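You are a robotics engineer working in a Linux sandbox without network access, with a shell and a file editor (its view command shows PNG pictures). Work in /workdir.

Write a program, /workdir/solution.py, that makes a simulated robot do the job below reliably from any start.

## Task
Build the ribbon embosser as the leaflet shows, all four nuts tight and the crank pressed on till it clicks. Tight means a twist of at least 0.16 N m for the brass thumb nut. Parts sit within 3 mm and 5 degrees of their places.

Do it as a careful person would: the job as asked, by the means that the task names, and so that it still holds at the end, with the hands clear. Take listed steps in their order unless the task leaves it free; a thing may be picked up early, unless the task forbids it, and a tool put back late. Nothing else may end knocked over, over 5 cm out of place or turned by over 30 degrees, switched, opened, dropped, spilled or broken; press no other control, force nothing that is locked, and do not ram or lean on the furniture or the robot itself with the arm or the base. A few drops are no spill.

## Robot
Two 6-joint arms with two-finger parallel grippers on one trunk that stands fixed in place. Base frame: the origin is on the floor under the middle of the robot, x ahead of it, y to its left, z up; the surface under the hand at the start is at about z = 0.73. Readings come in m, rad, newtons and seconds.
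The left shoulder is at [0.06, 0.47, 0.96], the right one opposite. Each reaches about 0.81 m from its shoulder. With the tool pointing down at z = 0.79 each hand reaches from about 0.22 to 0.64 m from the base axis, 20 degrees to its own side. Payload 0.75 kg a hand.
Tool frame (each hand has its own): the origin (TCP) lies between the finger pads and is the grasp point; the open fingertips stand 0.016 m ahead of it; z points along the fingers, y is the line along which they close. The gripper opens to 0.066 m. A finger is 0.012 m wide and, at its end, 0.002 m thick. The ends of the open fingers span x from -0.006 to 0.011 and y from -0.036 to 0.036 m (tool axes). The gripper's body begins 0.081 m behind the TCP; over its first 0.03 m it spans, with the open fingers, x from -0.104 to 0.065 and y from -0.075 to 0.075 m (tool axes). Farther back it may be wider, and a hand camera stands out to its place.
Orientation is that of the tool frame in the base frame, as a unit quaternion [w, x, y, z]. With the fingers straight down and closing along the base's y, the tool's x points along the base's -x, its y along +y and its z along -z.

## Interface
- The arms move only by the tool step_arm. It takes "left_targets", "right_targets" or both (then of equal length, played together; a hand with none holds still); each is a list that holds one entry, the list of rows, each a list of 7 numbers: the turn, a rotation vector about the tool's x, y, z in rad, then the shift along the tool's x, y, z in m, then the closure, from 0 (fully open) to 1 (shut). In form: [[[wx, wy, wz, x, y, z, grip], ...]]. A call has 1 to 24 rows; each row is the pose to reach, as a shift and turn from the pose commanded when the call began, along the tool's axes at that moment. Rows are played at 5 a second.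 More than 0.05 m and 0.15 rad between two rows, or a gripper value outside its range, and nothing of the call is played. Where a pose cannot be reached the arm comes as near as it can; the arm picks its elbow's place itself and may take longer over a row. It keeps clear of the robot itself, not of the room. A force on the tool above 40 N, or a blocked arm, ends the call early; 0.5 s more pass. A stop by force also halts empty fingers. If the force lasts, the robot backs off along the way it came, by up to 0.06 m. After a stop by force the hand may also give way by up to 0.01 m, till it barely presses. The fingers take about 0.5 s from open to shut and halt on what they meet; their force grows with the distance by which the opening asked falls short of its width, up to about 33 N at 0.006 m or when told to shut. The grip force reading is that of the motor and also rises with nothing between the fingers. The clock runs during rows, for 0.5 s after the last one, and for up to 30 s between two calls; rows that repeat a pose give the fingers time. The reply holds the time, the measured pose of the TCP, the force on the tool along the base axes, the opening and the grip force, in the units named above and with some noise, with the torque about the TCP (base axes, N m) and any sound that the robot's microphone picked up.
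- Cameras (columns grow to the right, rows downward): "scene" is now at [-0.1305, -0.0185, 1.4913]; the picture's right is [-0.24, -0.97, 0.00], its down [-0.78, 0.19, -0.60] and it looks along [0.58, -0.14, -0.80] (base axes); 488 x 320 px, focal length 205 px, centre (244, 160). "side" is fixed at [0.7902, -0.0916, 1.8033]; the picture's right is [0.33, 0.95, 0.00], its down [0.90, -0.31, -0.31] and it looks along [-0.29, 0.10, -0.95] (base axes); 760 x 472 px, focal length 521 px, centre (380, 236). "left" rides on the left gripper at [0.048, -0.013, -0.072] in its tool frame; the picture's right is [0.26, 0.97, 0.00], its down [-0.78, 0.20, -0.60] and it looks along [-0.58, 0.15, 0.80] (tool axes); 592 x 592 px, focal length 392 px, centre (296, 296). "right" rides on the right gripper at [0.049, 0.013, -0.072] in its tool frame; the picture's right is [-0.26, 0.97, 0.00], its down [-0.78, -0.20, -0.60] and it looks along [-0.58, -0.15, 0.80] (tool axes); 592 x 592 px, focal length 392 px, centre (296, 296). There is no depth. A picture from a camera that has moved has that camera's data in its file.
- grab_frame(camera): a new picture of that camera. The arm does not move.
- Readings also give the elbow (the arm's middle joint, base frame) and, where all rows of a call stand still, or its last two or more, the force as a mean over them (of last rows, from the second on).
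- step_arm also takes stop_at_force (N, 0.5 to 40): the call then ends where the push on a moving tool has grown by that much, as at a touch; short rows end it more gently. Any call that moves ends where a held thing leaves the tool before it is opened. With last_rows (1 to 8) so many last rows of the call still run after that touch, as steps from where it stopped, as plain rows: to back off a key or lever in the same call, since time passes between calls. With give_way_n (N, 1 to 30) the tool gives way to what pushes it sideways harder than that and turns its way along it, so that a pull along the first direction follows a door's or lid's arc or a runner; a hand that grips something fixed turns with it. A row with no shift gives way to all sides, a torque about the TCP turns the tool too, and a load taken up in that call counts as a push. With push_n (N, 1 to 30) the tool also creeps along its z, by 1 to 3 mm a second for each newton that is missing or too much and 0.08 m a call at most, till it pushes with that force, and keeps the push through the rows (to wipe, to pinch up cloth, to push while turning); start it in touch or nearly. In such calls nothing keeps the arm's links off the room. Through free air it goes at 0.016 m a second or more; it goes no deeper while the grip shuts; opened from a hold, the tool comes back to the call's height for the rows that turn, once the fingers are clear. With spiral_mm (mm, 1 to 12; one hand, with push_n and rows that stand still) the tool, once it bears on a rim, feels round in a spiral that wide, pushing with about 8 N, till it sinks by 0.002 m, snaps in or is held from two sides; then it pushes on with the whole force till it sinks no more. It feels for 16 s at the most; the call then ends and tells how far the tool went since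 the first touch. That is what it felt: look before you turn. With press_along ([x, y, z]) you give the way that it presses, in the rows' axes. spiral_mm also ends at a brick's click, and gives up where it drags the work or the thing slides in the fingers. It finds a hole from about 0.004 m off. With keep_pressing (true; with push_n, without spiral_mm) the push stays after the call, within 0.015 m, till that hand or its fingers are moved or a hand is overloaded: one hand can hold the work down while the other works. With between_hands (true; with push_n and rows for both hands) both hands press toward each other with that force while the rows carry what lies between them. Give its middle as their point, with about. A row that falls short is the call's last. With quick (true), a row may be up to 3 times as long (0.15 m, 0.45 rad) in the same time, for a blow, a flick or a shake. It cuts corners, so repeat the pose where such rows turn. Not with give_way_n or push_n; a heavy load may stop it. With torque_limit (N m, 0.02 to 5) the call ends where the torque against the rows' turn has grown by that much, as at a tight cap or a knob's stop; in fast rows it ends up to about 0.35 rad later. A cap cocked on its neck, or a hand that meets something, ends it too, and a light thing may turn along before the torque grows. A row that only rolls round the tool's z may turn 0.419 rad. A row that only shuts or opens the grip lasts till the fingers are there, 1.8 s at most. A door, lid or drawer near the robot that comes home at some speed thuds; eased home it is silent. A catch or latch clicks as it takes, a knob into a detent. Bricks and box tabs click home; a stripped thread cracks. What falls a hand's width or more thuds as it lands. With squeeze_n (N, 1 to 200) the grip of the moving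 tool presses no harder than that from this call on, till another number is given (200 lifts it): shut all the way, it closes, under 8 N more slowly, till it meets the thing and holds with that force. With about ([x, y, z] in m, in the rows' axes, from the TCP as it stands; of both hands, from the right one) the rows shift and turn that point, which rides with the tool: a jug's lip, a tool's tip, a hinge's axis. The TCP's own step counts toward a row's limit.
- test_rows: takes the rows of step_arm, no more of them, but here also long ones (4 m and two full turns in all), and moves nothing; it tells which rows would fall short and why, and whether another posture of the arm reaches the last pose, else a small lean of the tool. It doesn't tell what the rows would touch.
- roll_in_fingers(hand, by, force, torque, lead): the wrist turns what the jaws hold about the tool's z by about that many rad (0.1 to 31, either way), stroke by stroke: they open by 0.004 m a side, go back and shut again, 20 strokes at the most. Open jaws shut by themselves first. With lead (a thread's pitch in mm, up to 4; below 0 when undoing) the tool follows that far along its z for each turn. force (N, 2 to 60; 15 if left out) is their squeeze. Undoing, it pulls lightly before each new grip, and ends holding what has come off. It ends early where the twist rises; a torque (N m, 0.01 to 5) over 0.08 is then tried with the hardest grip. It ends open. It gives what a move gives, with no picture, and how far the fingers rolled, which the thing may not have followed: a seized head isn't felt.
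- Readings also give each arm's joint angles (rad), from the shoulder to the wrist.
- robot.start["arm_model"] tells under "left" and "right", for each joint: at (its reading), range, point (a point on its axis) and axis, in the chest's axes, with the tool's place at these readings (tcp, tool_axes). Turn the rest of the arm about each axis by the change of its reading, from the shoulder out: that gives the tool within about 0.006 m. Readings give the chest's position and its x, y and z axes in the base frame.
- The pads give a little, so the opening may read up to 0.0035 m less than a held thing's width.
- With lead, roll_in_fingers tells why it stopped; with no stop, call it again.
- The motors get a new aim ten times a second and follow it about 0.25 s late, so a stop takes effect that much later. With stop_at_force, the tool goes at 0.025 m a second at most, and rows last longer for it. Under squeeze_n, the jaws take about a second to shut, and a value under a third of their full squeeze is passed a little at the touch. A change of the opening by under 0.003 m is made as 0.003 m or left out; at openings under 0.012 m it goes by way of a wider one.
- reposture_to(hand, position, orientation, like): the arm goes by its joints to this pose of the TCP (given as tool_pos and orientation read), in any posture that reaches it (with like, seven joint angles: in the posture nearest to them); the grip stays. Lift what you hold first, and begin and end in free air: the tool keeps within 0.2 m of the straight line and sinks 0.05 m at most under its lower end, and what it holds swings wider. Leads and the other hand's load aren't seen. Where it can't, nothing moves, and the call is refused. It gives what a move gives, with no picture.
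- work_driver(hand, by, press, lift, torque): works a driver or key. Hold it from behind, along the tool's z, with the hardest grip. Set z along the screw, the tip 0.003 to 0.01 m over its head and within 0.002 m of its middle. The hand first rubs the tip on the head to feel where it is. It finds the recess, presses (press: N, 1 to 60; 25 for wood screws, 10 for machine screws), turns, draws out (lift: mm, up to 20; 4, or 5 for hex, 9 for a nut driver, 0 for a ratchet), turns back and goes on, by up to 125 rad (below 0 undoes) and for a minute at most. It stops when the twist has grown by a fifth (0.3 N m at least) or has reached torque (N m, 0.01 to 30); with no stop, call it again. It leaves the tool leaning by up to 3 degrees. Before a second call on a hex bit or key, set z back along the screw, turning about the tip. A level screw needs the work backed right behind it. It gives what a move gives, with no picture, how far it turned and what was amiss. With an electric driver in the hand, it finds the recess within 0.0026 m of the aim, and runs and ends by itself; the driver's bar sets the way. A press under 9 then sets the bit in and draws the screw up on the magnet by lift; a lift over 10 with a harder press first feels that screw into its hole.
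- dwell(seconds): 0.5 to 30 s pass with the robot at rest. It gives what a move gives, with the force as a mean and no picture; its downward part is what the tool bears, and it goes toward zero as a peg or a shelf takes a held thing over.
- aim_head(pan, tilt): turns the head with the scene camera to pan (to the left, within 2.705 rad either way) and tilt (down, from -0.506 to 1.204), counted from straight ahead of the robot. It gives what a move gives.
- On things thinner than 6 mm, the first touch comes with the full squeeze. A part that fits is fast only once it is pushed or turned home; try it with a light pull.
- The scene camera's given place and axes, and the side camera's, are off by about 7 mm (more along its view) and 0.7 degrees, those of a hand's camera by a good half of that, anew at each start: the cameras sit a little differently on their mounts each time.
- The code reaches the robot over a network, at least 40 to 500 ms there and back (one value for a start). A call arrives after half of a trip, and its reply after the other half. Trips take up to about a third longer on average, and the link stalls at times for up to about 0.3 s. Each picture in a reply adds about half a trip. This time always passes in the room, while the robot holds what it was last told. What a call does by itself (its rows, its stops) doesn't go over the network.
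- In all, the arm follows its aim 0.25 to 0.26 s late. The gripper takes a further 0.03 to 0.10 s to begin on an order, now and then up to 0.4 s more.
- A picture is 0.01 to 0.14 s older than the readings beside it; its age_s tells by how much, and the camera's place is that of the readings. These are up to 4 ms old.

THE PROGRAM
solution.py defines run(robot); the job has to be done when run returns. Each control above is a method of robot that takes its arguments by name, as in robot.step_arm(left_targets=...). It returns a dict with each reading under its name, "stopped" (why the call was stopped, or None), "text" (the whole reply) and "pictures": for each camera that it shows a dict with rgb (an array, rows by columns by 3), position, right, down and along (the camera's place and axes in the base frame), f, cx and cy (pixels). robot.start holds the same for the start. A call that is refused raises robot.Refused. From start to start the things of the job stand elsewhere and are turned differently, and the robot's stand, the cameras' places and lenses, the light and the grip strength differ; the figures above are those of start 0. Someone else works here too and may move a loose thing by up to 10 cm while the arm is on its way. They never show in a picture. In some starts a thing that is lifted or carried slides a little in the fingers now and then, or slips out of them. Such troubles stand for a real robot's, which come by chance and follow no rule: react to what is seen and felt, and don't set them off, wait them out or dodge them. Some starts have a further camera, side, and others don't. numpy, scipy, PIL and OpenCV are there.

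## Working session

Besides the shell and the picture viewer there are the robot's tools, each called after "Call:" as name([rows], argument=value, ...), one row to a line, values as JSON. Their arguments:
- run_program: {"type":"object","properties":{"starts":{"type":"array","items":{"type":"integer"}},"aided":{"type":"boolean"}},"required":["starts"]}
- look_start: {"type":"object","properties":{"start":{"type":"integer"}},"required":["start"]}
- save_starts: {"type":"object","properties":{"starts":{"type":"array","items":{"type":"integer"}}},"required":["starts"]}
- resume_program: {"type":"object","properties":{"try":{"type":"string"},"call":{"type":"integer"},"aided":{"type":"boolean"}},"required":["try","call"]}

Start 0 reads:
clock: 0.0
left_tool_pos: [0.3203, 0.1497, 1.0106]
left_orientation: [-0.004, 0.001, 1.0, 0.006]
left_contact_force: [0.3, 0.8, 0.2]
left_wrist_torque: [0.03, 0.0, 0.0]
left_gripper_width: 0.0659
left_finger_force: 0.0
left_joint angles: [0.888, 0.199, 0.0, 1.478, 0.0, 1.48, 0.885]
left_elbow: [0.1339, 0.379, 1.2421]
right_tool_pos: [0.3374, -0.1015, 0.996]
right_orientation: [-0.004, -0.002, 1.0, -0.007]
right_contact_force: [0.1, 1.2, 0.7]
right_wrist_torque: [0.03, 0.01, -0.03]
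right_gripper_width: 0.0659
right_finger_force: 0.1
right_joint angles: [0.925, 0.375, 0.0, 1.267, 0.0, 1.515, 0.92]
right_elbow: [0.1591, -0.3379, 1.2171]
chest position: [-0.0002, -0.0002, 0.9599]
chest axes: [[1.0, 0.0, 0.0], [0.0, 1.0, 0.0], [0.0, 0.0, 1.0]]
head pan, tilt: [-0.237, 0.929]
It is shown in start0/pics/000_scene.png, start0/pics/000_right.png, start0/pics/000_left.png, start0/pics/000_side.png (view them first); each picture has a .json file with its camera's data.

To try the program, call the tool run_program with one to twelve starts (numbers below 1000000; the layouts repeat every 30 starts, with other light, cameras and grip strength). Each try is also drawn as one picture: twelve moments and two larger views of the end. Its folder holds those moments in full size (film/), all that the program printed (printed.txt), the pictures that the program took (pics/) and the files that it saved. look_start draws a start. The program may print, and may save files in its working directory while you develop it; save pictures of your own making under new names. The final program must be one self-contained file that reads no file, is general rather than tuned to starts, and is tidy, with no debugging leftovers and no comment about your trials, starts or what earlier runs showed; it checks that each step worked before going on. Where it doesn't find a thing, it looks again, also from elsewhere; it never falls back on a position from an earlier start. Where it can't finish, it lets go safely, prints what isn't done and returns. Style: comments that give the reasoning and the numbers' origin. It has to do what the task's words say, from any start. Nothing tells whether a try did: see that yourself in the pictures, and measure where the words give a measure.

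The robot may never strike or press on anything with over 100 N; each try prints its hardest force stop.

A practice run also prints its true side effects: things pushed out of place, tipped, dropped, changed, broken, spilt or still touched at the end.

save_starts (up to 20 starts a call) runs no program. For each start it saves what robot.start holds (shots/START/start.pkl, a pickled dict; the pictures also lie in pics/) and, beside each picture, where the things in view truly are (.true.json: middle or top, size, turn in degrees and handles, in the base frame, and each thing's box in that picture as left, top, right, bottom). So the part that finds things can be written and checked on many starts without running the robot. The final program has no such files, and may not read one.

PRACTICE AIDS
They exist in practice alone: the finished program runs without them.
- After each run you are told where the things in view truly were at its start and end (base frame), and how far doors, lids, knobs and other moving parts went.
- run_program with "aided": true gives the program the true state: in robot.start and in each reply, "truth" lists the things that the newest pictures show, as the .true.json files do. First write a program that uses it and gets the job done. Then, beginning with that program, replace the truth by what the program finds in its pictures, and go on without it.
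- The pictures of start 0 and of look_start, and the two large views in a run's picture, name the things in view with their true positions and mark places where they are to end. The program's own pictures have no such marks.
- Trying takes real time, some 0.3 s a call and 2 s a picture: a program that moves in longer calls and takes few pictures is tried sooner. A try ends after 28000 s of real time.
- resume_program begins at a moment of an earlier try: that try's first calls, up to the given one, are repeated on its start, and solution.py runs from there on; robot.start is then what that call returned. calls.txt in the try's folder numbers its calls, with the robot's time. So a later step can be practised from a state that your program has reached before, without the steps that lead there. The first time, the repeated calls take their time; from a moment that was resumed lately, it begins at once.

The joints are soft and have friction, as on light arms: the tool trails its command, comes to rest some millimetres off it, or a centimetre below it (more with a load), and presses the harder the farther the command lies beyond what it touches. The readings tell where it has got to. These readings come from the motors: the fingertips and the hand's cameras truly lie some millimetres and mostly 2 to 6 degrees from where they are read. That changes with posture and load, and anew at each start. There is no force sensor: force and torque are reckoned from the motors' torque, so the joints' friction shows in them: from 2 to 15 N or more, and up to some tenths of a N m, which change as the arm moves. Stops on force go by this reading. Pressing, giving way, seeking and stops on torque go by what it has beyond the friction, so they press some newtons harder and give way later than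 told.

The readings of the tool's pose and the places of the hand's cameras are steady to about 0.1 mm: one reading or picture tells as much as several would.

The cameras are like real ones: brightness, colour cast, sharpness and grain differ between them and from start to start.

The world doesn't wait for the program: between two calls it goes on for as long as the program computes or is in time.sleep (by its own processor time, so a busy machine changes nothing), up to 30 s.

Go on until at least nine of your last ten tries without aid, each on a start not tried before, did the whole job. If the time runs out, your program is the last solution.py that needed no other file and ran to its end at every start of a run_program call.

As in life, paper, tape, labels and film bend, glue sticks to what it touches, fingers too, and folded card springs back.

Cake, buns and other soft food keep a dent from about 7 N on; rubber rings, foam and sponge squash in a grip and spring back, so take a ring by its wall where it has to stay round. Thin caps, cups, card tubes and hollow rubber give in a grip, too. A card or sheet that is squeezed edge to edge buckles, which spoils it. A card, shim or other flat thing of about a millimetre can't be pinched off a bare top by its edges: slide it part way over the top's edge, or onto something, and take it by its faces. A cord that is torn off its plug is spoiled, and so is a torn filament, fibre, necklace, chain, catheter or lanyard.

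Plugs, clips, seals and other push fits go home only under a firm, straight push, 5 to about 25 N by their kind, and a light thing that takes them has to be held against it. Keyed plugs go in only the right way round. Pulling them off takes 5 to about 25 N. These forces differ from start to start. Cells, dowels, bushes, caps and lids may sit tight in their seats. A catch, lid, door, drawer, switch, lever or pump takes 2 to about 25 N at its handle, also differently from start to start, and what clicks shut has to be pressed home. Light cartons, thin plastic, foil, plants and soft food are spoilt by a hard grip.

```bash
cd /workdir; ls -laR . | head -50; cat start0/pics/*.json; nproc; free -g; python3 -c "import cv2, numpy, scipy; print(cv2.__version__, numpy.__version__, scipy.__version__)"
```

```text
.:
total 16
drwxr-xr-x  4 agent agent 4096 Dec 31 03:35 .
drwxr-xr-x 22 root  root  4096 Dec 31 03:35 ..
drwxr-xr-x  2 agent agent 4096 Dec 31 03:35 pics
drwxr-xr-x  3 agent agent 4096 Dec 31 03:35 start0

./pics:
total 8
drwxr-xr-x 2 agent agent 4096 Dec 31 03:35 .
drwxr-xr-x 4 agent agent 4096 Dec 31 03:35 ..

./start0:
total 12
drwxr-xr-x 3 agent agent 4096 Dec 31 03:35 .
drwxr-xr-x 4 agent agent 4096 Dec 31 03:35 ..
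drwxr-xr-x 2 agent agent 4096 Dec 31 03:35 pics

./start0/pics:
total 1524
drwxr-xr-x 2 agent agent   4096 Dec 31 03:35 .
drwxr-xr-x 3 agent agent   4096 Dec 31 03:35 ..
-rw-r--r-- 1 agent agent    195 Jan  1  1970 000_left.json
-rw-r--r-- 1 agent agent 438538 Jan  1  1970 000_left.png
-rw-r--r-- 1 agent agent    199 Jan  1  1970 000_right.json
-rw-r--r-- 1 agent agent 379600 Jan  1  1970 000_right.png
-rw-r--r-- 1 agent agent    200 Jan  1  1970 000_scene.json
-rw-r--r-- 1 agent agent 218099 Jan  1  1970 000_scene.png
-rw-r--r-- 1 agent agent    194 Jan  1  1970 000_side.json
-rw-r--r-- 1 agent agent 487634 Jan  1  1970 000_side.png
{"position": [0.273, 0.1365, 1.0845], "right": [-0.254, 0.967, 0.0153], "down": [0.7815, 0.1959, 0.5924], "along": [0.5699, 0.1625, -0.8055], "f": 392.2, "cx": 296.0, "cy": 296.0, "age_s": 0.046}{"position": [0.2891, -0.0876, 1.0686], "right": [0.251, 0.9679, -0.0146], "down": [0.7816, -0.1937, 0.593], "along": [0.5711, -0.1602, -0.8051], "f": 392.2, "cx": 296.0, "cy": 296.0, "age_s": 0.035}{"position": [-0.1305, -0.0185, 1.4913], "right": [-0.2358, -0.9718, 0.0], "down": [-0.7784, 0.1889, -0.5987], "along": [0.5818, -0.1412, -0.801], "f": 205.3, "cx": 244.0, "cy": 160.0, "age_s": 0.035}{"position": [0.7902, -0.0916, 1.8033], "right": [0.3251, 0.9457, 0.0], "down": [0.9, -0.3094, -0.3072], "along": [-0.2905, 0.0999, -0.9516], "f": 520.7, "cx": 380.0, "cy": 236.0, "age_s": 0.02}2
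               total        used        free      shared  buff/cache   available
Mem:               3           0           3           0           0           3
Swap:              0           0           0
4.12.0 2.3.5 1.16.1
```

View /workdir/start0/pics/000_scene.png

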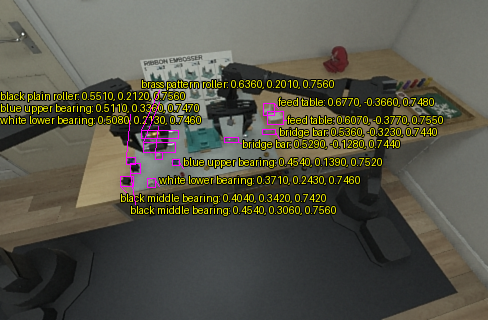

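View /workdir/start0/pics/000_right.png

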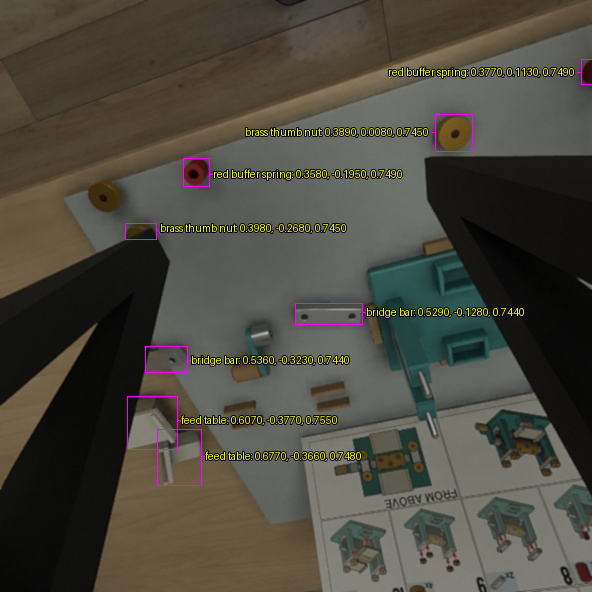

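View /workdir/start0/pics/000_left.png

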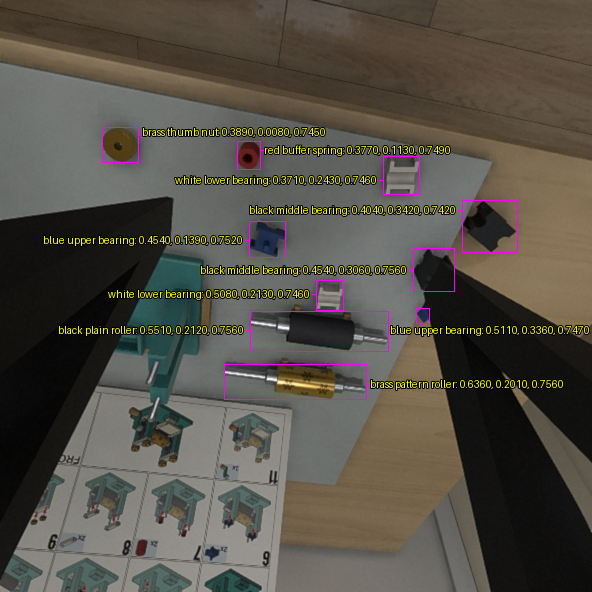

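View /workdir/start0/pics/000_side.png

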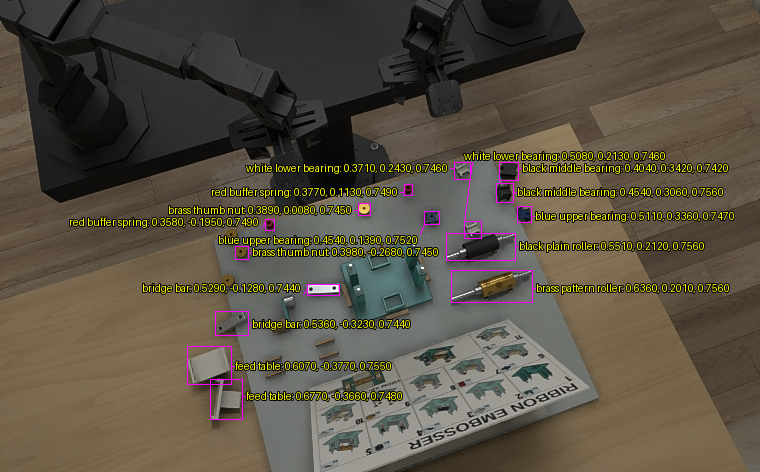

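Call:
save_starts(starts=[0,1,2,3,4,5,6,7,8,9,10,11,12,13,14,15,16,17,18,19])

```text
shots/0: start.pkl, pics/000_scene.true.json, pics/000_right.true.json, pics/000_left.true.json, pics/000_side.true.json
shots/1: start.pkl, pics/000_scene.true.json, pics/000_right.true.json, pics/000_left.true.json, pics/000_side.true.json
shots/2: start.pkl, pics/000_scene.true.json, pics/000_right.true.json, pics/000_left.true.json, pics/000_side.true.json
shots/3: start.pkl, pics/000_scene.true.json, pics/000_right.true.json, pics/000_left.true.json, pics/000_side.true.json
shots/4: start.pkl, pics/000_scene.true.json, pics/000_right.true.json, pics/000_left.true.json, pics/000_side.true.json
shots/5: start.pkl, pics/000_scene.true.json, pics/000_right.true.json, pics/000_left.true.json, pics/000_side.true.json
shots/6: start.pkl, pics/000_scene.true.json, pics/000_right.true.json, pics/000_left.true.json, pics/000_side.true.json
shots/7: start.pkl, pics/000_scene.true.json, pics/000_right.true.json, pics/000_left.true.json, pics/000_side.true.json
shots/8: start.pkl, pics/000_scene.true.json, pics/000_right.true.json, pics/000_left.true.json, pics/000_side.true.json
shots/9: start.pkl, pics/000_scene.true.json, pics/000_right.true.json, pics/000_left.true.json, pics/000_side.true.json
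shots/10: start.pkl, pics/000_scene.true.json, pics/000_right.true.json, pics/000_left.true.json, pics/000_side.true.json
shots/11: start.pkl, pics/000_scene.true.json, pics/000_right.true.json, pics/000_left.true.json, pics/000_side.true.json
shots/12: start.pkl, pics/000_scene.true.json, pics/000_right.true.json, pics/000_left.true.json, pics/000_side.true.json
shots/13: start.pkl, pics/000_scene.true.json, pics/000_right.true.json, pics/000_left.true.json, pics/000_side.true.json
shots/14: start.pkl, pics/000_scene.true.json, pics/000_right.true.json, pics/000_left.true.json, pics/000_side.true.json
shots/15: start.pkl, pics/000_scene.true.json, pics/000_right.true.json, pics/000_left.true.json, pics/000_side.true.json
shots/16: start.pkl, pics/000_scene.true.json, pics/000_right.true.json, pics/000_left.true.json, pics/000_side.true.json
shots/17: start.pkl, pics/000_scene.true.json, pics/000_right.true.json, pics/000_left.true.json, pics/000_side.true.json
shots/18: start.pkl, pics/000_scene.true.json, pics/000_right.true.json, pics/000_left.true.json, pics/000_side.true.json
shots/19: start.pkl, pics/000_scene.true.json, pics/000_right.true.json, pics/000_left.true.json, pics/000_side.true.json
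```

Call:
look_start(start=1)

```text
clock: 0.0
left_tool_pos: [0.3403, 0.0907, 0.9683]
left_orientation: [-0.004, 0.003, 1.0, 0.007]
left_contact_force: [0.5, -0.9, -0.1]
left_wrist_torque: [0.03, -0.02, -0.01]
left_gripper_width: 0.0659
left_finger_force: 0.0
left_joint angles: [0.934, 0.424, 0.0, 1.285, 0.0, 1.45, 0.929]
left_elbow: [0.1659, 0.3269, 1.209]
right_tool_pos: [0.2617, -0.1217, 1.0841]
right_orientation: [-0.003, -0.002, 1.0, -0.006]
right_contact_force: [0.3, -0.4, -0.2]
right_wrist_torque: [-0.05, 0.0, 0.0]
right_gripper_width: 0.0659
right_finger_force: 0.1
right_joint angles: [1.045, 0.164, 0.0, 1.281, 0.0, 1.71, 1.042]
right_elbow: [0.1139, -0.377, 1.2462]
chest position: [-0.0001, -0.0, 0.96]
chest axes: [[1.0, 0.0, 0.0], [0.0, 1.0, 0.0], [0.0, 0.0, 1.0]]
head pan, tilt: [-0.175, 0.696]
pictures: runs/002_start1/pics/000_scene.png, runs/002_start1/pics/000_right.png, runs/002_start1/pics/000_left.png, runs/002_start1/pics/000_side.png
```

```bash
cd /workdir; ls -R shots/0 runs; cat shots/0/pics/000_side.true.json; python3 -c "
import pickle
d=pickle.load(open('shots/0/start.pkl','rb'))
for k,v in d.items():
    if k=='pictures':
        for c,p in v.items(): print(c,{kk:(vv.shape if kk=='rgb' else vv) for kk,vv in p.items()})
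    else: print(k,repr(v))
"
```

```text
runs:
002_start1

runs/002_start1:
pics

runs/002_start1/pics:
000_left.json
000_left.png
000_right.json
000_right.png
000_scene.json
000_scene.png
000_side.json
000_side.png

shots/0:
pics
start.pkl

shots/0/pics:
000_left.json
000_left.png
000_left.true.json
000_right.json
000_right.png
000_right.true.json
000_scene.json
000_scene.png
000_scene.true.json
000_side.json
000_side.png
000_side.true.json
{"time_s": 0.0, "things": [{"name": "white lower bearing", "centre": [0.371, 0.243, 0.746], "size": [0.023, 0.028, 0.014], "yaw": -80.0, "tilt": 0, "foot_top_z": [0.739, 0.753], "box": [454, 162, 470, 179]}, {"name": "black middle bearing", "centre": [0.404, 0.342, 0.742], "size": [0.023, 0.028, 0.034], "yaw": 154.0, "tilt": 90, "foot_top_z": [0.73, 0.753], "box": [499, 162, 518, 180]}, {"name": "blue upper bearing", "centre": [0.454, 0.139, 0.752], "size": [0.023, 0.028, 0.026], "yaw": -11.0, "tilt": 0, "foot_top_z": [0.739, 0.765], "box": [424, 211, 439, 224]}, {"name": "red buffer spring", "centre": [0.377, 0.113, 0.749], "size": [0.017, 0.017, 0.02], "yaw": -141.0, "tilt": 0, "foot_top_z": [0.739, 0.759], "box": [404, 184, 412, 195]}, {"name": "bridge bar", "centre": [0.529, -0.128, 0.744], "size": [0.018, 0.066, 0.011], "yaw": 164.0, "tilt": 0, "foot_top_z": [0.739, 0.75], "box": [307, 284, 339, 295]}, {"name": "feed table", "centre": [0.607, -0.377, 0.755], "size": [0.072, 0.048, 0.05], "yaw": 92.0, "tilt": 0, "foot_top_z": [0.73, 0.78], "box": [187, 346, 231, 384]}, {"name": "white lower bearing", "centre": [0.508, 0.213, 0.746], "size": [0.023, 0.028, 0.014], "yaw": -84.0, "tilt": 0, "foot_top_z": [0.739, 0.753], "box": [464, 221, 481, 238]}, {"name": "black middle bearing", "centre": [0.454, 0.306, 0.756], "size": [0.023, 0.028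, 0.034], "yaw": -100.0, "tilt": 0, "foot_top_z": [0.739, 0.773], "box": [496, 183, 513, 202]}, {"name": "blue upper bearing", "centre": [0.511, 0.336, 0.747], "size": [0.023, 0.028, 0.026], "yaw": -110.0, "tilt": 26, "foot_top_z": [0.73, 0.764], "box": [517, 206, 531, 222]}, {"name": "red buffer spring", "centre": [0.358, -0.195, 0.749], "size": [0.017, 0.017, 0.02], "yaw": -10.0, "tilt": 0, "foot_top_z": [0.739, 0.759], "box": [265, 219, 274, 230]}, {"name": "bridge bar", "centre": [0.536, -0.323, 0.744], "size": [0.018, 0.066, 0.011], "yaw": 8.0, "tilt": 15, "foot_top_z": [0.73, 0.758], "box": [215, 311, 248, 335]}, {"name": "feed table", "centre": [0.677, -0.366, 0.748], "size": [0.072, 0.048, 0.05], "yaw": 159.0, "tilt": 69, "foot_top_z": [0.716, 0.779], "box": [210, 379, 242, 419]}, {"name": "black plain roller", "centre": [0.551, 0.212, 0.756], "size": [0.034, 0.034, 0.154], "yaw": 0.0, "tilt": 90, "foot_top_z": [0.738, 0.774], "box": [446, 233, 515, 260]}, {"name": "brass pattern roller", "centre": [0.636, 0.201, 0.756], "size": [0.034, 0.034, 0.176], "yaw": 0.0, "tilt": 90, "foot_top_z": [0.738, 0.774], "box": [451, 270, 532, 302]}, {"name": "brass thumb nut", "centre": [0.389, 0.008, 0.745], "size": [0.025, 0.025, 0.013], "yaw": -83.0, "tilt": 0, "foot_top_z": [0.739, 0.752], "box": [358, 203, 370, 215]}, {"name": "brass thumb nut", "centre": [0.398, -0.268, 0.745], "size": [0.025, 0.025, 0.013], "yaw": 88.0, "tilt": 0, "foot_top_z": [0.739, 0.752], "box": [235, 246, 248, 259]}]}stopped None
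text 'clock: 0.0\nleft_tool_pos: [0.3203, 0.1497, 1.0106]\nleft_orientation: [-0.004, 0.001, 1.0, 0.006]\nleft_contact_force: [0.3, 0.8, 0.2]\nleft_wrist_torque: [0.03, 0.0, 0.0]\nleft_gripper_width: 0.0659\nleft_finger_force: 0.0\nleft_joint angles: [0.888, 0.199, 0.0, 1.478, 0.0, 1.48, 0.885]\nleft_elbow: [0.1339, 0.379, 1.2421]\nright_tool_pos: [0.3374, -0.1015, 0.996]\nright_orientation: [-0.004, -0.002, 1.0, -0.007]\nright_contact_force: [0.1, 1.2, 0.7]\nright_wrist_torque: [0.03, 0.01, -0.03]\nright_gripper_width: 0.0659\nright_finger_force: 0.1\nright_joint angles: [0.925, 0.375, 0.0, 1.267, 0.0, 1.515, 0.92]\nright_elbow: [0.1591, -0.3379, 1.2171]\nchest position: [-0.0002, -0.0002, 0.9599]\nchest axes: [[1.0, 0.0, 0.0], [0.0, 1.0, 0.0], [0.0, 0.0, 1.0]]\nhead pan, tilt: [-0.237, 0.929]'
clock 0.0
left_tool_pos [0.3203, 0.1497, 1.0106]
left_orientation [-0.004, 0.001, 1.0, 0.006]
left_contact_force [0.3, 0.8, 0.2]
left_wrist_torque [0.03, 0.0, 0.0]
left_gripper_width 0.0659
left_finger_force 0.0
left_joint angles [0.888, 0.199, 0.0, 1.478, 0.0, 1.48, 0.885]
left_elbow [0.1339, 0.379, 1.2421]
right_tool_pos [0.3374, -0.1015, 0.996]
right_orientation [-0.004, -0.002, 1.0, -0.007]
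right_contact_force [0.1, 1.2, 0.7]
right_wrist_torque [0.03, 0.01, -0.03]
right_gripper_width 0.0659
right_finger_force 0.1
right_joint angles [0.925, 0.375, 0.0, 1.267, 0.0, 1.515, 0.92]
right_elbow [0.1591, -0.3379, 1.2171]
chest position [-0.0002, -0.0002, 0.9599]
chest axes [[1.0, 0.0, 0.0], [0.0, 1.0, 0.0], [0.0, 0.0, 1.0]]
head pan, tilt [-0.237, 0.929]
scene {'position': array([-0.1305, -0.0185,  1.4913]), 'right': array([-0.2358, -0.9718,  0.    ]), 'down': array([-0.7784,  0.1889, -0.5987]), 'along': array([ 0.5818, -0.1412, -0.801 ]), 'f': 205.3, 'cx': 244.0, 'cy': 160.0, 'age_s': 0.035, 'rgb': (320, 488, 3)}
right {'position': array([ 0.2891, -0.0876,  1.0686]), 'right': array([ 0.251 ,  0.9679, -0.0146]), 'down': array([ 0.7816, -0.1937,  0.593 ]), 'along': array([ 0.5711, -0.1602, -0.8051]), 'f': 392.2, 'cx': 296.0, 'cy': 296.0, 'age_s': 0.035, 'rgb': (592, 592, 3)}
left {'position': array([0.273 , 0.1365, 1.0845]), 'right': array([-0.254 ,  0.967 ,  0.0153]), 'down': array([0.7815, 0.1959, 0.5924]), 'along': array([ 0.5699,  0.1625, -0.8055]), 'f': 392.2, 'cx': 296.0, 'cy': 296.0, 'age_s': 0.046, 'rgb': (592, 592, 3)}
side {'position': array([ 0.7902, -0.0916,  1.8033]), 'right': array([0.3251, 0.9457, 0.    ]), 'down': array([ 0.9   , -0.3094, -0.3072]), 'along': array([-0.2905,  0.0999, -0.9516]), 'f': 520.7, 'cx': 380.0, 'cy': 236.0, 'age_s': 0.02, 'rgb': (472, 760, 3)}
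arm_model {'left': {'at': [0.8889, 0.19879, 0.00017, 1.47864, -0.00052, 1.48056, 0.88558], 'range': [[-3.05433, 3.05433], [-1.81514, 1.22173], [0.0, 0.0], [0.03491, 3.10669], [-3.05433, 3.05433], [-1.8326, 2.19911], [-3.05433, 3.05433]], 'point': [[0.06, 0.47, -0.0481], [0.06, 0.47, 0.0], [0.06, 0.47, 0.0], [0.1341, 0.3787, 0.2823], [0.2595, 0.2243, 0.261], [0.3221, 0.1471, 0.2504], [0.3211, 0.1484, 0.1457]], 'axis': [[0.0, 0.0, -1.0], [0.7764, 0.6302, 0.0], [0.0, 0.0, 0.0], [0.7764, 0.6302, 0.0], [-0.6266, 0.772, 0.1064], [0.7765, 0.6302, 0.0005], [0.0099, -0.013, 0.9999]], 'slides': [False, False, False, False, False, False, False], 'tcp': [0.3202, 0.1497, 0.0507], 'tool_axes': [[-1.0, 0.0025, 0.0092], [0.0026, 0.9999, 0.013], [-0.0091, 0.013, -0.9999]]}, 'right': {'at': [0.92572, 0.37525, 0.0, 1.26781, -0.00087, 1.51512, 0.92066], 'range': [[-3.05433, 3.05433], [-1.81514, 1.22173], [0.0, 0.0], [0.03491, 3.10669], [-3.05433, 3.05433], [-1.8326, 2.19911], [-3.05433, 3.05433]], 'point': [[0.06, -0.47, -0.048], [0.06, -0.47, 0.0], [0.06, -0.47, 0.0], [0.1594, -0.3378, 0.2573], [0.2794, -0.1784, 0.2428], [0.3393, -0.0987, 0.2356], [0.3383, -0.1002, 0.1309]], 'axis': [[0.0, 0.0, 1.0], [-0.7991, 0.6012, 0.0], [0.0, 0.0, 0.0], [-0.7991, 0.6012, 0.0], [0.5996, 0.797, -0.0723], [-0.7991, 0.6012, -0.0008], [-0.0093, -0.0138, -0.9999]], 'slides': [False, False, False, False, False, False, False], 'tcp': [0.3375, -0.1015, 0.0359], 'tool_axes': [[-1.0, -0.0043, 0.0086], [-0.0045, 0.9999, -0.0138], [-0.0085, -0.0138, -0.9999]]}}
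```

Call:
save_starts(starts=[20,21,22,23,24,25,26,27,28,29])

```text
shots/20: start.pkl, pics/000_scene.true.json, pics/000_right.true.json, pics/000_left.true.json, pics/000_side.true.json
shots/21: start.pkl, pics/000_scene.true.json, pics/000_right.true.json, pics/000_left.true.json, pics/000_side.true.json
shots/22: start.pkl, pics/000_scene.true.json, pics/000_right.true.json, pics/000_left.true.json, pics/000_side.true.json
shots/23: start.pkl, pics/000_scene.true.json, pics/000_right.true.json, pics/000_left.true.json, pics/000_side.true.json
shots/24: start.pkl, pics/000_scene.true.json, pics/000_right.true.json, pics/000_left.true.json, pics/000_side.true.json
shots/25: start.pkl, pics/000_scene.true.json, pics/000_right.true.json, pics/000_left.true.json, pics/000_side.true.json
shots/26: start.pkl, pics/000_scene.true.json, pics/000_right.true.json, pics/000_left.true.json, pics/000_side.true.json
shots/27: start.pkl, pics/000_scene.true.json, pics/000_right.true.json, pics/000_left.true.json, pics/000_side.true.json
shots/28: start.pkl, pics/000_scene.true.json, pics/000_right.true.json, pics/000_left.true.json, pics/000_side.true.json
shots/29: start.pkl, pics/000_scene.true.json, pics/000_right.true.json, pics/000_left.true.json, pics/000_side.true.json
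```

```bash
cd /workdir; cat > /tmp/mont.py <<'E'
import sys,cv2,numpy as np
def mont(files,out,cols,scale=1.0):
    ims=[cv2.imread(f) for f in files]
    ims=[cv2.resize(i,None,fx=scale,fy=scale,interpolation=cv2.INTER_CUBIC if scale>1 else cv2.INTER_AREA) for i in ims]
    h=max(i.shape[0] for i in ims);w=max(i.shape[1] for i in ims)
    rows=(len(ims)+cols-1)//cols
    M=np.zeros((rows*h,cols*w,3),np.uint8)
    for k,i in enumerate(ims):
        M[k//cols*h:k//cols*h+i.shape[0],k%cols*w:k%cols*w+i.shape[1]]=i
    cv2.imwrite(out,M)
if __name__=='__main__':
    mont(sys.argv[4:],sys.argv[1],int(sys.argv[2]),float(sys.argv[3]))
E
mkdir -p dev; cp /tmp/mont.py dev/; python3 dev/mont.py /tmp/a.png 2 1 shots/{1,2,3,4}/pics/000_side.png; python3 - <<'E'
import json,glob
for s in range(30):
    seen={}
    for f in glob.glob(f'/workdir/shots/{s}/pics/*.true.json'):
        d=json.load(open(f))
        for t in d['things']:
            seen[(t['name'],tuple(t['centre']))]=t
    print(s,len(seen), [ (k[0],t['tilt'],t['foot_top_z'][0]) for k,t in seen.items() if (t['tilt']!=0 and 'roller' not in k[0]) or t['foot_top_z'][0]<0.737])
E
```

```text
0 16 [('black middle bearing', 90, 0.73), ('feed table', 0, 0.73), ('blue upper bearing', 26, 0.73), ('bridge bar', 15, 0.73), ('feed table', 69, 0.716)]
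1 16 [('white lower bearing', 27, 0.73), ('feed table', 0, 0.73)]
2 16 [('feed table', 0, 0.73)]
3 16 [('white lower bearing', 28, 0.73)]
4 16 [('white lower bearing', 28, 0.73)]
5 16 [('black middle bearing', 90, 0.73), ('brass thumb nut', 23, 0.726)]
6 16 [('red buffer spring', 90, 0.727), ('feed table', 0, 0.73), ('brass thumb nut', 90, 0.725)]
7 16 [('feed table', 0, 0.73)]
8 16 [('black middle bearing', 90, 0.73), ('feed table', 0, 0.73)]
9 16 [('white lower bearing', 27, 0.73), ('black middle bearing', 90, 0.73), ('feed table', 69, 0.716)]
10 16 [('white lower bearing', 23, 0.73), ('red buffer spring', 0, 0.73), ('feed table', 0, 0.73)]
11 16 [('blue upper bearing', 23, 0.73), ('brass thumb nut', 0, 0.73)]
12 16 [('feed table', 0, 0.73)]
13 16 [('black middle bearing', 25, 0.73), ('red buffer spring', 90, 0.727), ('black middle bearing', 90, 0.73), ('feed table', 69, 0.716)]
14 16 [('feed table', 69, 0.716), ('feed table', 0, 0.73)]
15 16 [('white lower bearing', 26, 0.73), ('brass thumb nut', 0, 0.73)]
16 16 []
17 16 [('black middle bearing', 90, 0.73), ('feed table', 60, 0.711), ('feed table', 0, 0.73), ('brass thumb nut', 26, 0.726)]
18 16 [('white lower bearing', 24, 0.73)]
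19 16 [('feed table', 0, 0.73)]
20 16 [('red buffer spring', 90, 0.727), ('black middle bearing', 90, 0.73), ('feed table', 0, 0.73)]
21 16 [('black middle bearing', 90, 0.73)]
22 16 [('white lower bearing', 26, 0.73)]
23 16 [('white lower bearing', 30, 0.73)]
24 16 []
25 16 [('blue upper bearing', 27, 0.73), ('feed table', 0, 0.73)]
26 16 [('black middle bearing', 20, 0.73), ('bridge bar', 17, 0.73)]
27 16 [('feed table', 69, 0.716)]
28 16 [('black middle bearing', 90, 0.73), ('feed table', 60, 0.711)]
29 16 [('feed table', 0, 0.73)]
```

View /tmp/a.png

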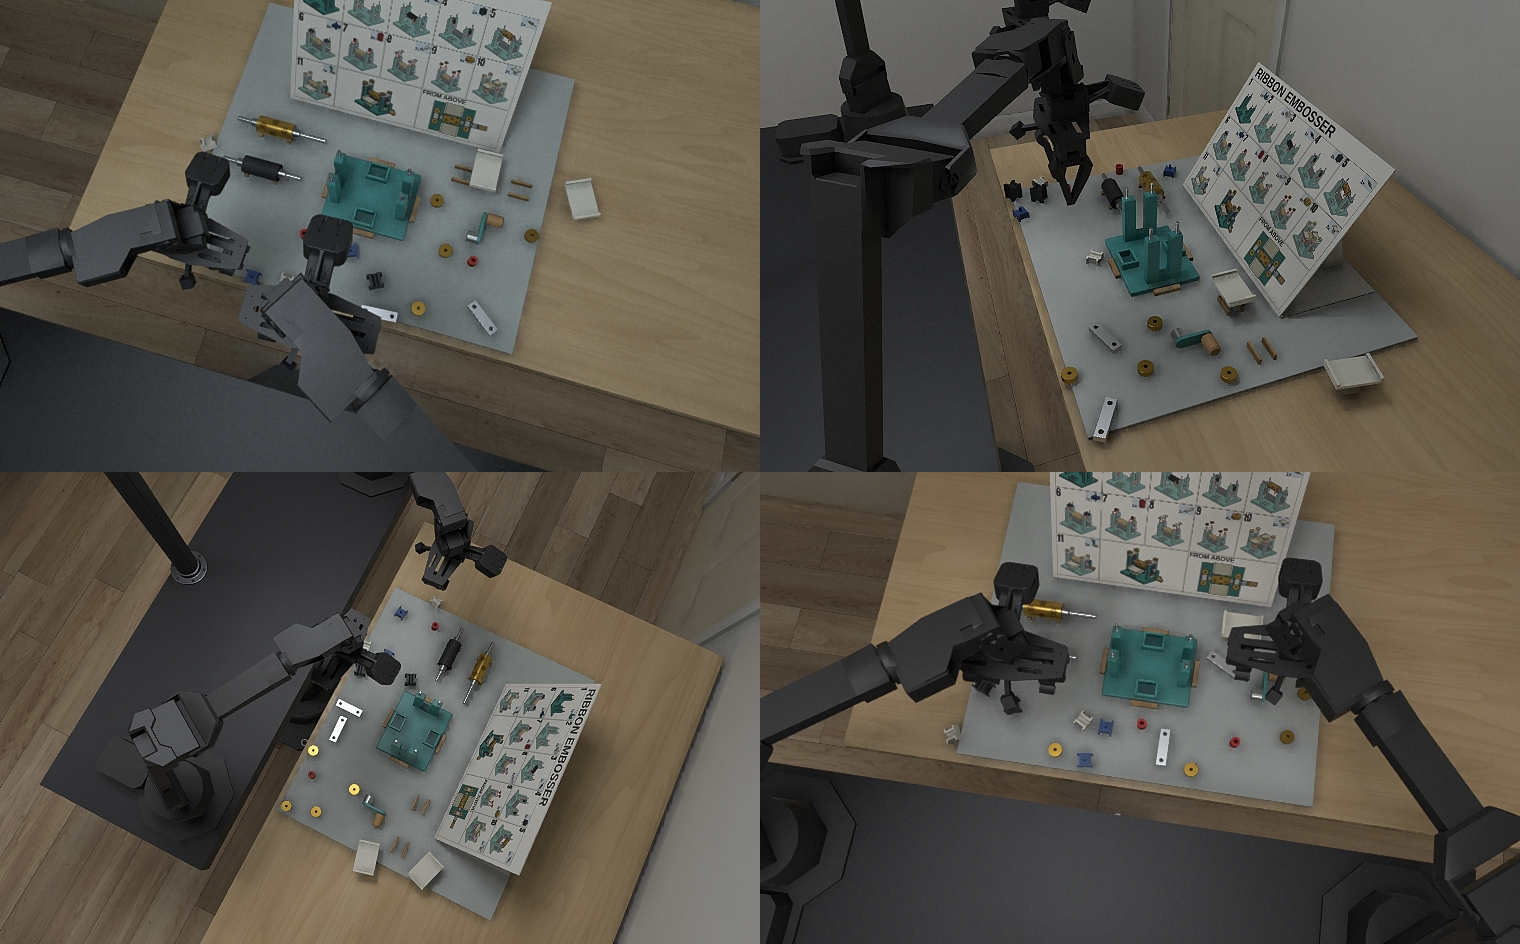

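```bash
cd /workdir; python3 - <<'E'
import json,glob,collections
by=collections.defaultdict(list)
for s in range(30):
    seen={}
    for f in glob.glob(f'/workdir/shots/{s}/pics/*.true.json'):
        d=json.load(open(f))
        for t in d['things']:
            seen[(t['name'],tuple(t['centre']))]=t
    for k,t in seen.items(): by[k[0]].append((s,t['centre'],t['yaw'],t['tilt']))
import numpy as np
for n,l in by.items():
    c=np.array([x[1] for x in l])
    print(n,len(l),c.min(0),c.max(0))
for n in ['black plain roller','brass pattern roller','feed table']:
    print(n)
    for x in by[n]: print('  ',x)
E
python3 - <<'E'
import matplotlib
print(matplotlib.__version__)
E
pip list 2>/dev/null; which gcc g++ cc
```

```text
white lower bearing 60 [ 0.248 -0.039  0.741] [0.702 0.38  0.746]
black middle bearing 60 [ 0.27  -0.194  0.742] [0.573 0.349 0.756]
blue upper bearing 60 [ 0.268 -0.319  0.747] [0.696 0.356 0.752]
red buffer spring 60 [ 0.261 -0.439  0.738] [0.606 0.344 0.749]
bridge bar 60 [ 0.272 -0.381  0.742] [0.536 0.164 0.744]
feed table 60 [ 0.487 -0.529  0.748] [ 0.732 -0.105  0.764]
black plain roller 30 [0.451 0.062 0.756] [0.551 0.262 0.756]
brass pattern roller 30 [0.536 0.051 0.756] [0.636 0.251 0.756]
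brass thumb nut 60 [ 0.256 -0.434  0.736] [0.583 0.132 0.745]
black plain roller
   (0, [0.551, 0.212, 0.756], 0.0, 90)
   (1, [0.551, 0.112, 0.756], 0.0, 90)
   (2, [0.501, 0.212, 0.756], 0.0, 90)
   (3, [0.451, 0.112, 0.756], 0.0, 90)
   (4, [0.451, 0.162, 0.756], 0.0, 90)
   (5, [0.451, 0.212, 0.756], 0.0, 90)
   (6, [0.451, 0.212, 0.756], 0.0, 90)
   (7, [0.501, 0.162, 0.756], 0.0, 90)
   (8, [0.501, 0.112, 0.756], 0.0, 90)
   (9, [0.451, 0.162, 0.756], 0.0, 90)
   (10, [0.551, 0.162, 0.756], 0.0, 90)
   (11, [0.501, 0.112, 0.756], 0.0, 90)
   (12, [0.551, 0.112, 0.756], 0.0, 90)
   (13, [0.551, 0.162, 0.756], 0.0, 90)
   (14, [0.551, 0.212, 0.756], 0.0, 90)
   (15, [0.451, 0.162, 0.756], 0.0, 90)
   (16, [0.501, 0.162, 0.756], 0.0, 90)
   (17, [0.551, 0.212, 0.756], 0.0, 90)
   (18, [0.501, 0.162, 0.756], 0.0, 90)
   (19, [0.501, 0.262, 0.756], 0.0, 90)
   (20, [0.501, 0.162, 0.756], 0.0, 90)
   (21, [0.501, 0.212, 0.756], 0.0, 90)
   (22, [0.551, 0.262, 0.756], 0.0, 90)
   (23, [0.551, 0.212, 0.756], 0.0, 90)
   (24, [0.451, 0.162, 0.756], 0.0, 90)
   (25, [0.551, 0.162, 0.756], 0.0, 90)
   (26, [0.451, 0.212, 0.756], 0.0, 90)
   (27, [0.551, 0.062, 0.756], 0.0, 90)
   (28, [0.551, 0.112, 0.756], 0.0, 90)
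   (29, [0.501, 0.112, 0.756], 0.0, 90)
brass pattern roller
   (0, [0.636, 0.201, 0.756], 0.0, 90)
   (1, [0.636, 0.101, 0.756], 0.0, 90)
   (2, [0.586, 0.201, 0.756], 0.0, 90)
   (3, [0.536, 0.101, 0.756], 0.0, 90)
   (4, [0.536, 0.151, 0.756], 0.0, 90)
   (5, [0.536, 0.201, 0.756], 0.0, 90)
   (6, [0.536, 0.201, 0.756], 0.0, 90)
   (7, [0.586, 0.151, 0.756], 0.0, 90)
   (8, [0.586, 0.101, 0.756], 0.0, 90)
   (9, [0.536, 0.151, 0.756], 0.0, 90)
   (10, [0.636, 0.151, 0.756], 0.0, 90)
   (11, [0.586, 0.101, 0.756], 0.0, 90)
   (12, [0.636, 0.101, 0.756], 0.0, 90)
   (13, [0.636, 0.151, 0.756], 0.0, 90)
   (14, [0.636, 0.201, 0.756], 0.0, 90)
   (15, [0.536, 0.151, 0.756], 0.0, 90)
   (16, [0.586, 0.151, 0.756], 0.0, 90)
   (17, [0.636, 0.201, 0.756], 0.0, 90)
   (18, [0.586, 0.151, 0.756], 0.0, 90)
   (19, [0.586, 0.251, 0.756], 0.0, 90)
   (20, [0.586, 0.151, 0.756], 0.0, 90)
   (21, [0.586, 0.201, 0.756], 0.0, 90)
   (22, [0.636, 0.251, 0.756], 0.0, 90)
   (23, [0.636, 0.201, 0.756], 0.0, 90)
   (24, [0.536, 0.151, 0.756], 0.0, 90)
   (25, [0.636, 0.151, 0.756], 0.0, 90)
   (26, [0.536, 0.201, 0.756], 0.0, 90)
   (27, [0.636, 0.051, 0.756], 0.0, 90)
   (28, [0.636, 0.101, 0.756], 0.0, 90)
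   (29, [0.586, 0.101, 0.756], 0.0, 90)
feed table
   (0, [0.607, -0.377, 0.755], 92.0, 0)
   (0, [0.677, -0.366, 0.748], 159.0, 69)
   (1, [0.652, -0.292, 0.764], -178.0, 0)
   (1, [0.65, -0.474, 0.755], -155.0, 0)
   (2, [0.597, -0.155, 0.764], -90.0, 0)
   (2, [0.69, -0.365, 0.755], -10.0, 0)
   (3, [0.62, -0.385, 0.764], -109.0, 0)
   (3, [0.487, -0.419, 0.764], -76.0, 0)
   (4, [0.547, -0.205, 0.764], -90.0, 0)
   (4, [0.585, -0.328, 0.764], 21.0, 0)
   (5, [0.547, -0.155, 0.764], -90.0, 0)
   (5, [0.6, -0.283, 0.764], -88.0, 0)
   (6, [0.547, -0.155, 0.764], -90.0, 0)
   (6, [0.487, -0.369, 0.755], -49.0, 0)
   (7, [0.682, -0.316, 0.764], -144.0, 0)
   (7, [0.609, -0.422, 0.755], 12.0, 0)
   (8, [0.61, -0.454, 0.755], -20.0, 0)
   (8, [0.597, -0.365, 0.764], -90.0, 0)
   (9, [0.565, -0.12, 0.764], 95.0, 0)
   (9, [0.54, -0.438, 0.748], 172.0, 69)
   (10, [0.641, -0.44, 0.755], 31.0, 0)
   (10, [0.732, -0.313, 0.764], -20.0, 0)
   (11, [0.605, -0.316, 0.764], -134.0, 0)
   (11, [0.583, -0.411, 0.764], 96.0, 0)
   (12, [0.642, -0.493, 0.755], -175.0, 0)
   (12, [0.636, -0.316, 0.764], -177.0, 0)
   (13, [0.728, -0.323, 0.764], -170.0, 0)
   (13, [0.588, -0.432, 0.748], 6.0, 69)
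   (14, [0.696, -0.359, 0.748], 165.0, 69)
   (14, [0.628, -0.396, 0.755], 176.0, 0)
   (15, [0.547, -0.205, 0.764], -90.0, 0)
   (15, [0.622, -0.332, 0.764], -19.0, 0)
   (16, [0.597, -0.205, 0.764], -90.0, 0)
   (16, [0.55, -0.353, 0.764], 156.0, 0)
   (17, [0.706, -0.368, 0.755], 104.0, 60)
   (17, [0.599, -0.39, 0.755], 95.0, 0)
   (18, [0.545, -0.363, 0.764], -152.0, 0)
   (18, [0.66, -0.335, 0.764], 38.0, 0)
   (19, [0.61, -0.159, 0.764], -178.0, 0)
   (19, [0.634, -0.32, 0.755], 126.0, 0)
   (20, [0.611, -0.269, 0.764], -95.0, 0)
   (20, [0.561, -0.431, 0.755], -31.0, 0)
   (21, [0.597, -0.142, 0.764], -90.0, 0)
   (21, [0.612, -0.306, 0.764], 49.0, 0)
   (22, [0.647, -0.105, 0.764], -90.0, 0)
   (22, [0.716, -0.254, 0.764], -72.0, 0)
   (23, [0.647, -0.155, 0.764], -90.0, 0)
   (23, [0.724, -0.269, 0.764], -177.0, 0)
   (24, [0.547, -0.205, 0.764], -90.0, 0)
   (24, [0.591, -0.332, 0.764], -122.0, 0)
   (25, [0.647, -0.205, 0.764], -90.0, 0)
   (25, [0.607, -0.409, 0.755], -122.0, 0)
   (26, [0.542, -0.209, 0.764], -4.0, 0)
   (26, [0.627, -0.307, 0.764], -62.0, 0)
   (27, [0.672, -0.529, 0.748], -178.0, 69)
   (27, [0.657, -0.383, 0.764], 7.0, 0)
   (28, [0.643, -0.292, 0.764], -7.0, 0)
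   (28, [0.673, -0.477, 0.755], 96.0, 60)
   (29, [0.597, -0.255, 0.764], -90.0, 0)
   (29, [0.578, -0.493, 0.755], -114.0, 0)Traceback (most recent call last):
  File "<stdin>", line 1, in <module>
ModuleNotFoundError: No module named 'matplotlib'
which: no gcc in (/usr/local/sbin:/usr/local/bin:/usr/sbin:/usr/bin:/sbin:/bin)
which: no g++ in (/usr/local/sbin:/usr/local/bin:/usr/sbin:/usr/bin:/sbin:/bin)
which: no cc in (/usr/local/sbin:/usr/local/bin:/usr/sbin:/usr/bin:/sbin:/bin)
```

```bash
cd /workdir; cat > dev/lib0.py <<'E'
import numpy as np, cv2, pickle, json, time
from scipy.spatial.transform import Rotation as Rot
def q2R(q): return Rot.from_quat([q[1],q[2],q[3],q[0]]).as_matrix()
def R2q(R):
    q=Rot.from_matrix(R).as_quat(); return [float(q[3]),float(q[0]),float(q[1]),float(q[2])]
def rv(v): return Rot.from_rotvec(v).as_matrix()
def Rz(a): return rv([0,0,a])
def Ry(a): return rv([0,a,0])
def Rx(a): return rv([a,0,0])
DOWN=np.diag([-1.,1,-1])
class Arm:
    def __init__(s,robot,name):
        s.r=robot;s.n=name
        s.last=robot.start
        s.p=np.array(robot.start[name+'_tool_pos']);s.R=q2R(robot.start[name+'_orientation']);s.g=0.
    def meas(s): return np.array(s.last[s.n+'_tool_pos']),q2R(s.last[s.n+'_orientation'])
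    def go(s,p=None,R=None,g=None,step=0.04,ang=0.13,hold=0,**kw):
        p=s.p if p is None else np.array(p,float);R=s.R if R is None else R;g=s.g if g is None else g
        w=Rot.from_matrix(s.R.T@R).as_rotvec()
        n=int(max(1,np.ceil(np.linalg.norm(p-s.p)/step),np.ceil(np.linalg.norm(w)/ang)))
        poses=[(s.p+(p-s.p)*k/n,s.R@rv(w*k/n)) for k in range(1,n+1)]+[(p,R)]*hold
        for i in range(0,len(poses),24):
            ch=poses[i:i+24]
            rows=[[*Rot.from_matrix(s.R.T@RR).as_rotvec(),*(s.R.T@(pp-s.p)),g] for pp,RR in ch]
            rows=[[float(x) for x in r] for r in rows]
            s.last=s.r.step_arm(**{s.n+'_targets':[rows]},**kw)
            s.p,s.R=ch[-1];s.g=g
            if s.last['stopped']: print('STOP',s.last['stopped']);break
        return s.last
E
cat dev/lib0.py > solution.py; cat >> solution.py <<'E'
def run(robot):
    print(robot.start.get('truth'))
    print([x for x in dir(robot) if not x.startswith('_')])
    L=Arm(robot,'left');R=Arm(robot,'right')
    L.go([0.35,0.35,1.0],DOWN)
    r=R.go([0.50,-0.10,1.0],DOWN@Ry(0.1))
    print(r['text']); print(r.keys(), r['pictures'].keys())
    r=robot.grab_frame(camera='right'); print(r['text']); print(r.keys())
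    for p in ([0.55,-0.13,1.0],[0.58,-0.12,0.95],[0.58,-0.02,0.95],[0.58,0.08,0.95],[0.6,0.05,1.0],[0.6,-0.1,1.02]):
        r=R.go(p,DOWN@Ry(0.0),hold=2)
        print(p,r['right_tool_pos'],r['right_orientation'],r['right_contact_force'])
        robot.grab_frame(camera='right')
    for p in ([0.43,-0.1,0.9],[0.43,0,0.88],[0.45,-0.22,0.82],[0.33,-0.03,0.8]):
        r=R.go(p,DOWN@Ry(0.0),hold=2)
        print(p,r['right_tool_pos'],r['right_orientation'],r['right_contact_force'])
        robot.grab_frame(camera='right')
E
```

```text
(no output)
```

Call:
run_program(starts=[0], aided=true)

```text
start 0: the program ran to its end; ended at 19 s after 23 calls; force stops 0; side effects: none; picture: runs/004_start0/film.png
truly, at the start (base frame, m): white lower bearing middle [0.371, 0.243, 0.746], turned -80.0 degrees; black middle bearing middle [0.404, 0.342, 0.742], turned 154.0 degrees; blue upper bearing middle [0.454, 0.139, 0.752], turned -11.0 degrees; red buffer spring middle [0.377, 0.113, 0.749], turned -141.0 degrees; bridge bar middle [0.529, -0.128, 0.744], turned 164.0 degrees; feed table middle [0.607, -0.377, 0.755], turned 92.0 degrees; white lower bearing middle [0.508, 0.213, 0.746], turned -84.0 degrees; black middle bearing middle [0.454, 0.306, 0.756], turned -100.0 degrees; blue upper bearing middle [0.511, 0.336, 0.747], turned -110.0 degrees; red buffer spring middle [0.358, -0.195, 0.749], turned -10.0 degrees; bridge bar middle [0.536, -0.323, 0.744], turned 8.0 degrees; feed table middle [0.677, -0.366, 0.748], turned 159.0 degrees; black plain roller middle [0.551, 0.212, 0.756], turned 0.0 degrees; brass pattern roller middle [0.636, 0.201, 0.756], turned 0.0 degrees; brass thumb nut middle [0.389, 0.008, 0.745], turned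 -83.0 degrees; brass thumb nut middle [0.398, -0.268, 0.745], turned 88.0 degrees
truly, at the end (base frame, m): white lower bearing middle [0.371, 0.243, 0.746], turned -80.0 degrees; black middle bearing middle [0.404, 0.342, 0.742], turned 154.0 degrees; blue upper bearing middle [0.454, 0.139, 0.752], turned -11.0 degrees; red buffer spring middle [0.377, 0.113, 0.749], turned -141.0 degrees; bridge bar middle [0.529, -0.128, 0.744], turned 164.0 degrees; feed table middle [0.607, -0.377, 0.755], turned 92.0 degrees; white lower bearing middle [0.508, 0.213, 0.746], turned -84.0 degrees; black middle bearing middle [0.454, 0.306, 0.756], turned -100.0 degrees; blue upper bearing middle [0.511, 0.336, 0.747], turned -110.0 degrees; red buffer spring middle [0.358, -0.195, 0.749], turned -10.0 degrees; bridge bar middle [0.536, -0.323, 0.744], turned 8.0 degrees; feed table middle [0.677, -0.366, 0.748], turned 159.0 degrees; black plain roller middle [0.551, 0.212, 0.756], turned 0.0 degrees; brass pattern roller middle [0.636, 0.201, 0.756], turned 0.0 degrees; brass thumb nut middle [0.389, 0.008, 0.745], turned -83.0 degrees; brass thumb nut middle [0.398, -0.268, 0.745], turned 88.0 degrees
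_tool_pos: [0.3495, 0.3489, 0.999]
left_orientation: [-0.005, 0.0, 1.0, -0.001]
left_contact_force: [8.5, -4.4, 2.4]
left_wrist_torque: [0.23, 0.24, 0.01]
left_gripper_width: 0.0659
left_finger_force: 0.0
left_joint angles: [0.393, -0.12, 0.0, 1.915, 0.007, 1.358, 0.391]
left_elbow: [0.081, 0.4609, 1.265]
right_tool_pos: [0.4621, -0.103, 0.9993]
right_orientation: [-0.039, 0.003, 0.999, -0.002]
right_contact_force: [-7.3, -6.5, -2.1]
right_wrist_torque: [0.02, -0.26, -0.09]
right_gripper_width: 0.0659
right_finger_force: 0.2
right_joint angles: [0.723, 0.932, 0.0, 0.272, 0.054, 1.998, 0.747]
right_elbow: [0.2669, -0.2871, 1.0909]
right hand out of reach, approached as far as the arm can: row 4 (row 4: the arm is stretched; short by 0.006 m and 0.0 rad)
right joints allow a turn about the tool's z of: [2.269, -3.665]
chest position: [-0.0002, -0.0002, 0.9599]
chest axes: [[1.0, 0.0, 0.0], [0.0, 1.0, 0.0], [0.0, 0.0, 1.0]]
head pan, tilt: [-0.237, 0.929]
dict_keys(['stopped', 'text', 'clock', 'left_tool_pos', 'left_orientation', 'left_contact_force', 'left_wrist_torque', 'left_gripper_width', 'left_finger_force', 'left_joint angles', 'left_elbow', 'right_tool_pos', 'right_orientation', 'right_contact_force', 'right_wrist_torque', 'right_gripper_width', 'right_finger_force', 'right_joint angles', 'right_elbow', 'right hand out of reach, approached as far as the arm can', "right joints allow a turn about the tool's z of", 'chest position', 'chest axes', 'head pan, tilt', 'truth', 'pictures']) dict_keys([])
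taken
dict_keys(['stopped', 'text', 'taken', 'truth', 'pictures'])
[0.55, -0.13, 1.0] [0.4835, -0.1195, 1.0013] [-0.018, 0.003, 1.0, -0.001] [-5.0, -3.7, 1.4]
[0.58, -0.12, 0.95] [0.4869, -0.1171, 0.9922] [-0.017, 0.001, 1.0, -0.001] [-3.9, -2.0, 1.7]
[0.58, -0.02, 0.95] [0.4878, -0.1167, 0.9914] [-0.017, 0.001, 1.0, 0.0] [-1.3, -3.1, 2.1]
[0.58, 0.08, 0.95] [0.4871, -0.1155, 0.9907] [-0.017, -0.001, 1.0, 0.0] [-1.6, -1.9, 1.4]
[0.6, 0.05, 1.0] [0.4868, -0.1157, 0.9909] [-0.017, -0.001, 1.0, -0.001] [-1.5, -0.8, 0.7]
[0.6, -0.1, 1.02] [0.4884, -0.27, 1.0058] [-0.025, 0.001, 1.0, -0.002] [16.1, 7.6, 3.0]
[0.43, -0.1, 0.9] [0.316, -0.2711, 0.8989] [-0.016, -0.001, 1.0, -0.001] [8.1, 5.6, -0.8]
[0.43, 0, 0.88] [0.3145, -0.1743, 0.8813] [-0.01, -0.001, 1.0, 0.002] [-6.4, -8.1, -1.1]
[0.45, -0.22, 0.82] [0.3368, -0.3904, 0.8168] [-0.017, -0.001, 1.0, 0.004] [7.5, 2.8, -3.1]
[0.33, -0.03, 0.8] [0.2131, -0.2013, 0.8044] [-0.01, 0.001, 1.0, 0.003] [-2.8, -7.1, 1.5]
```

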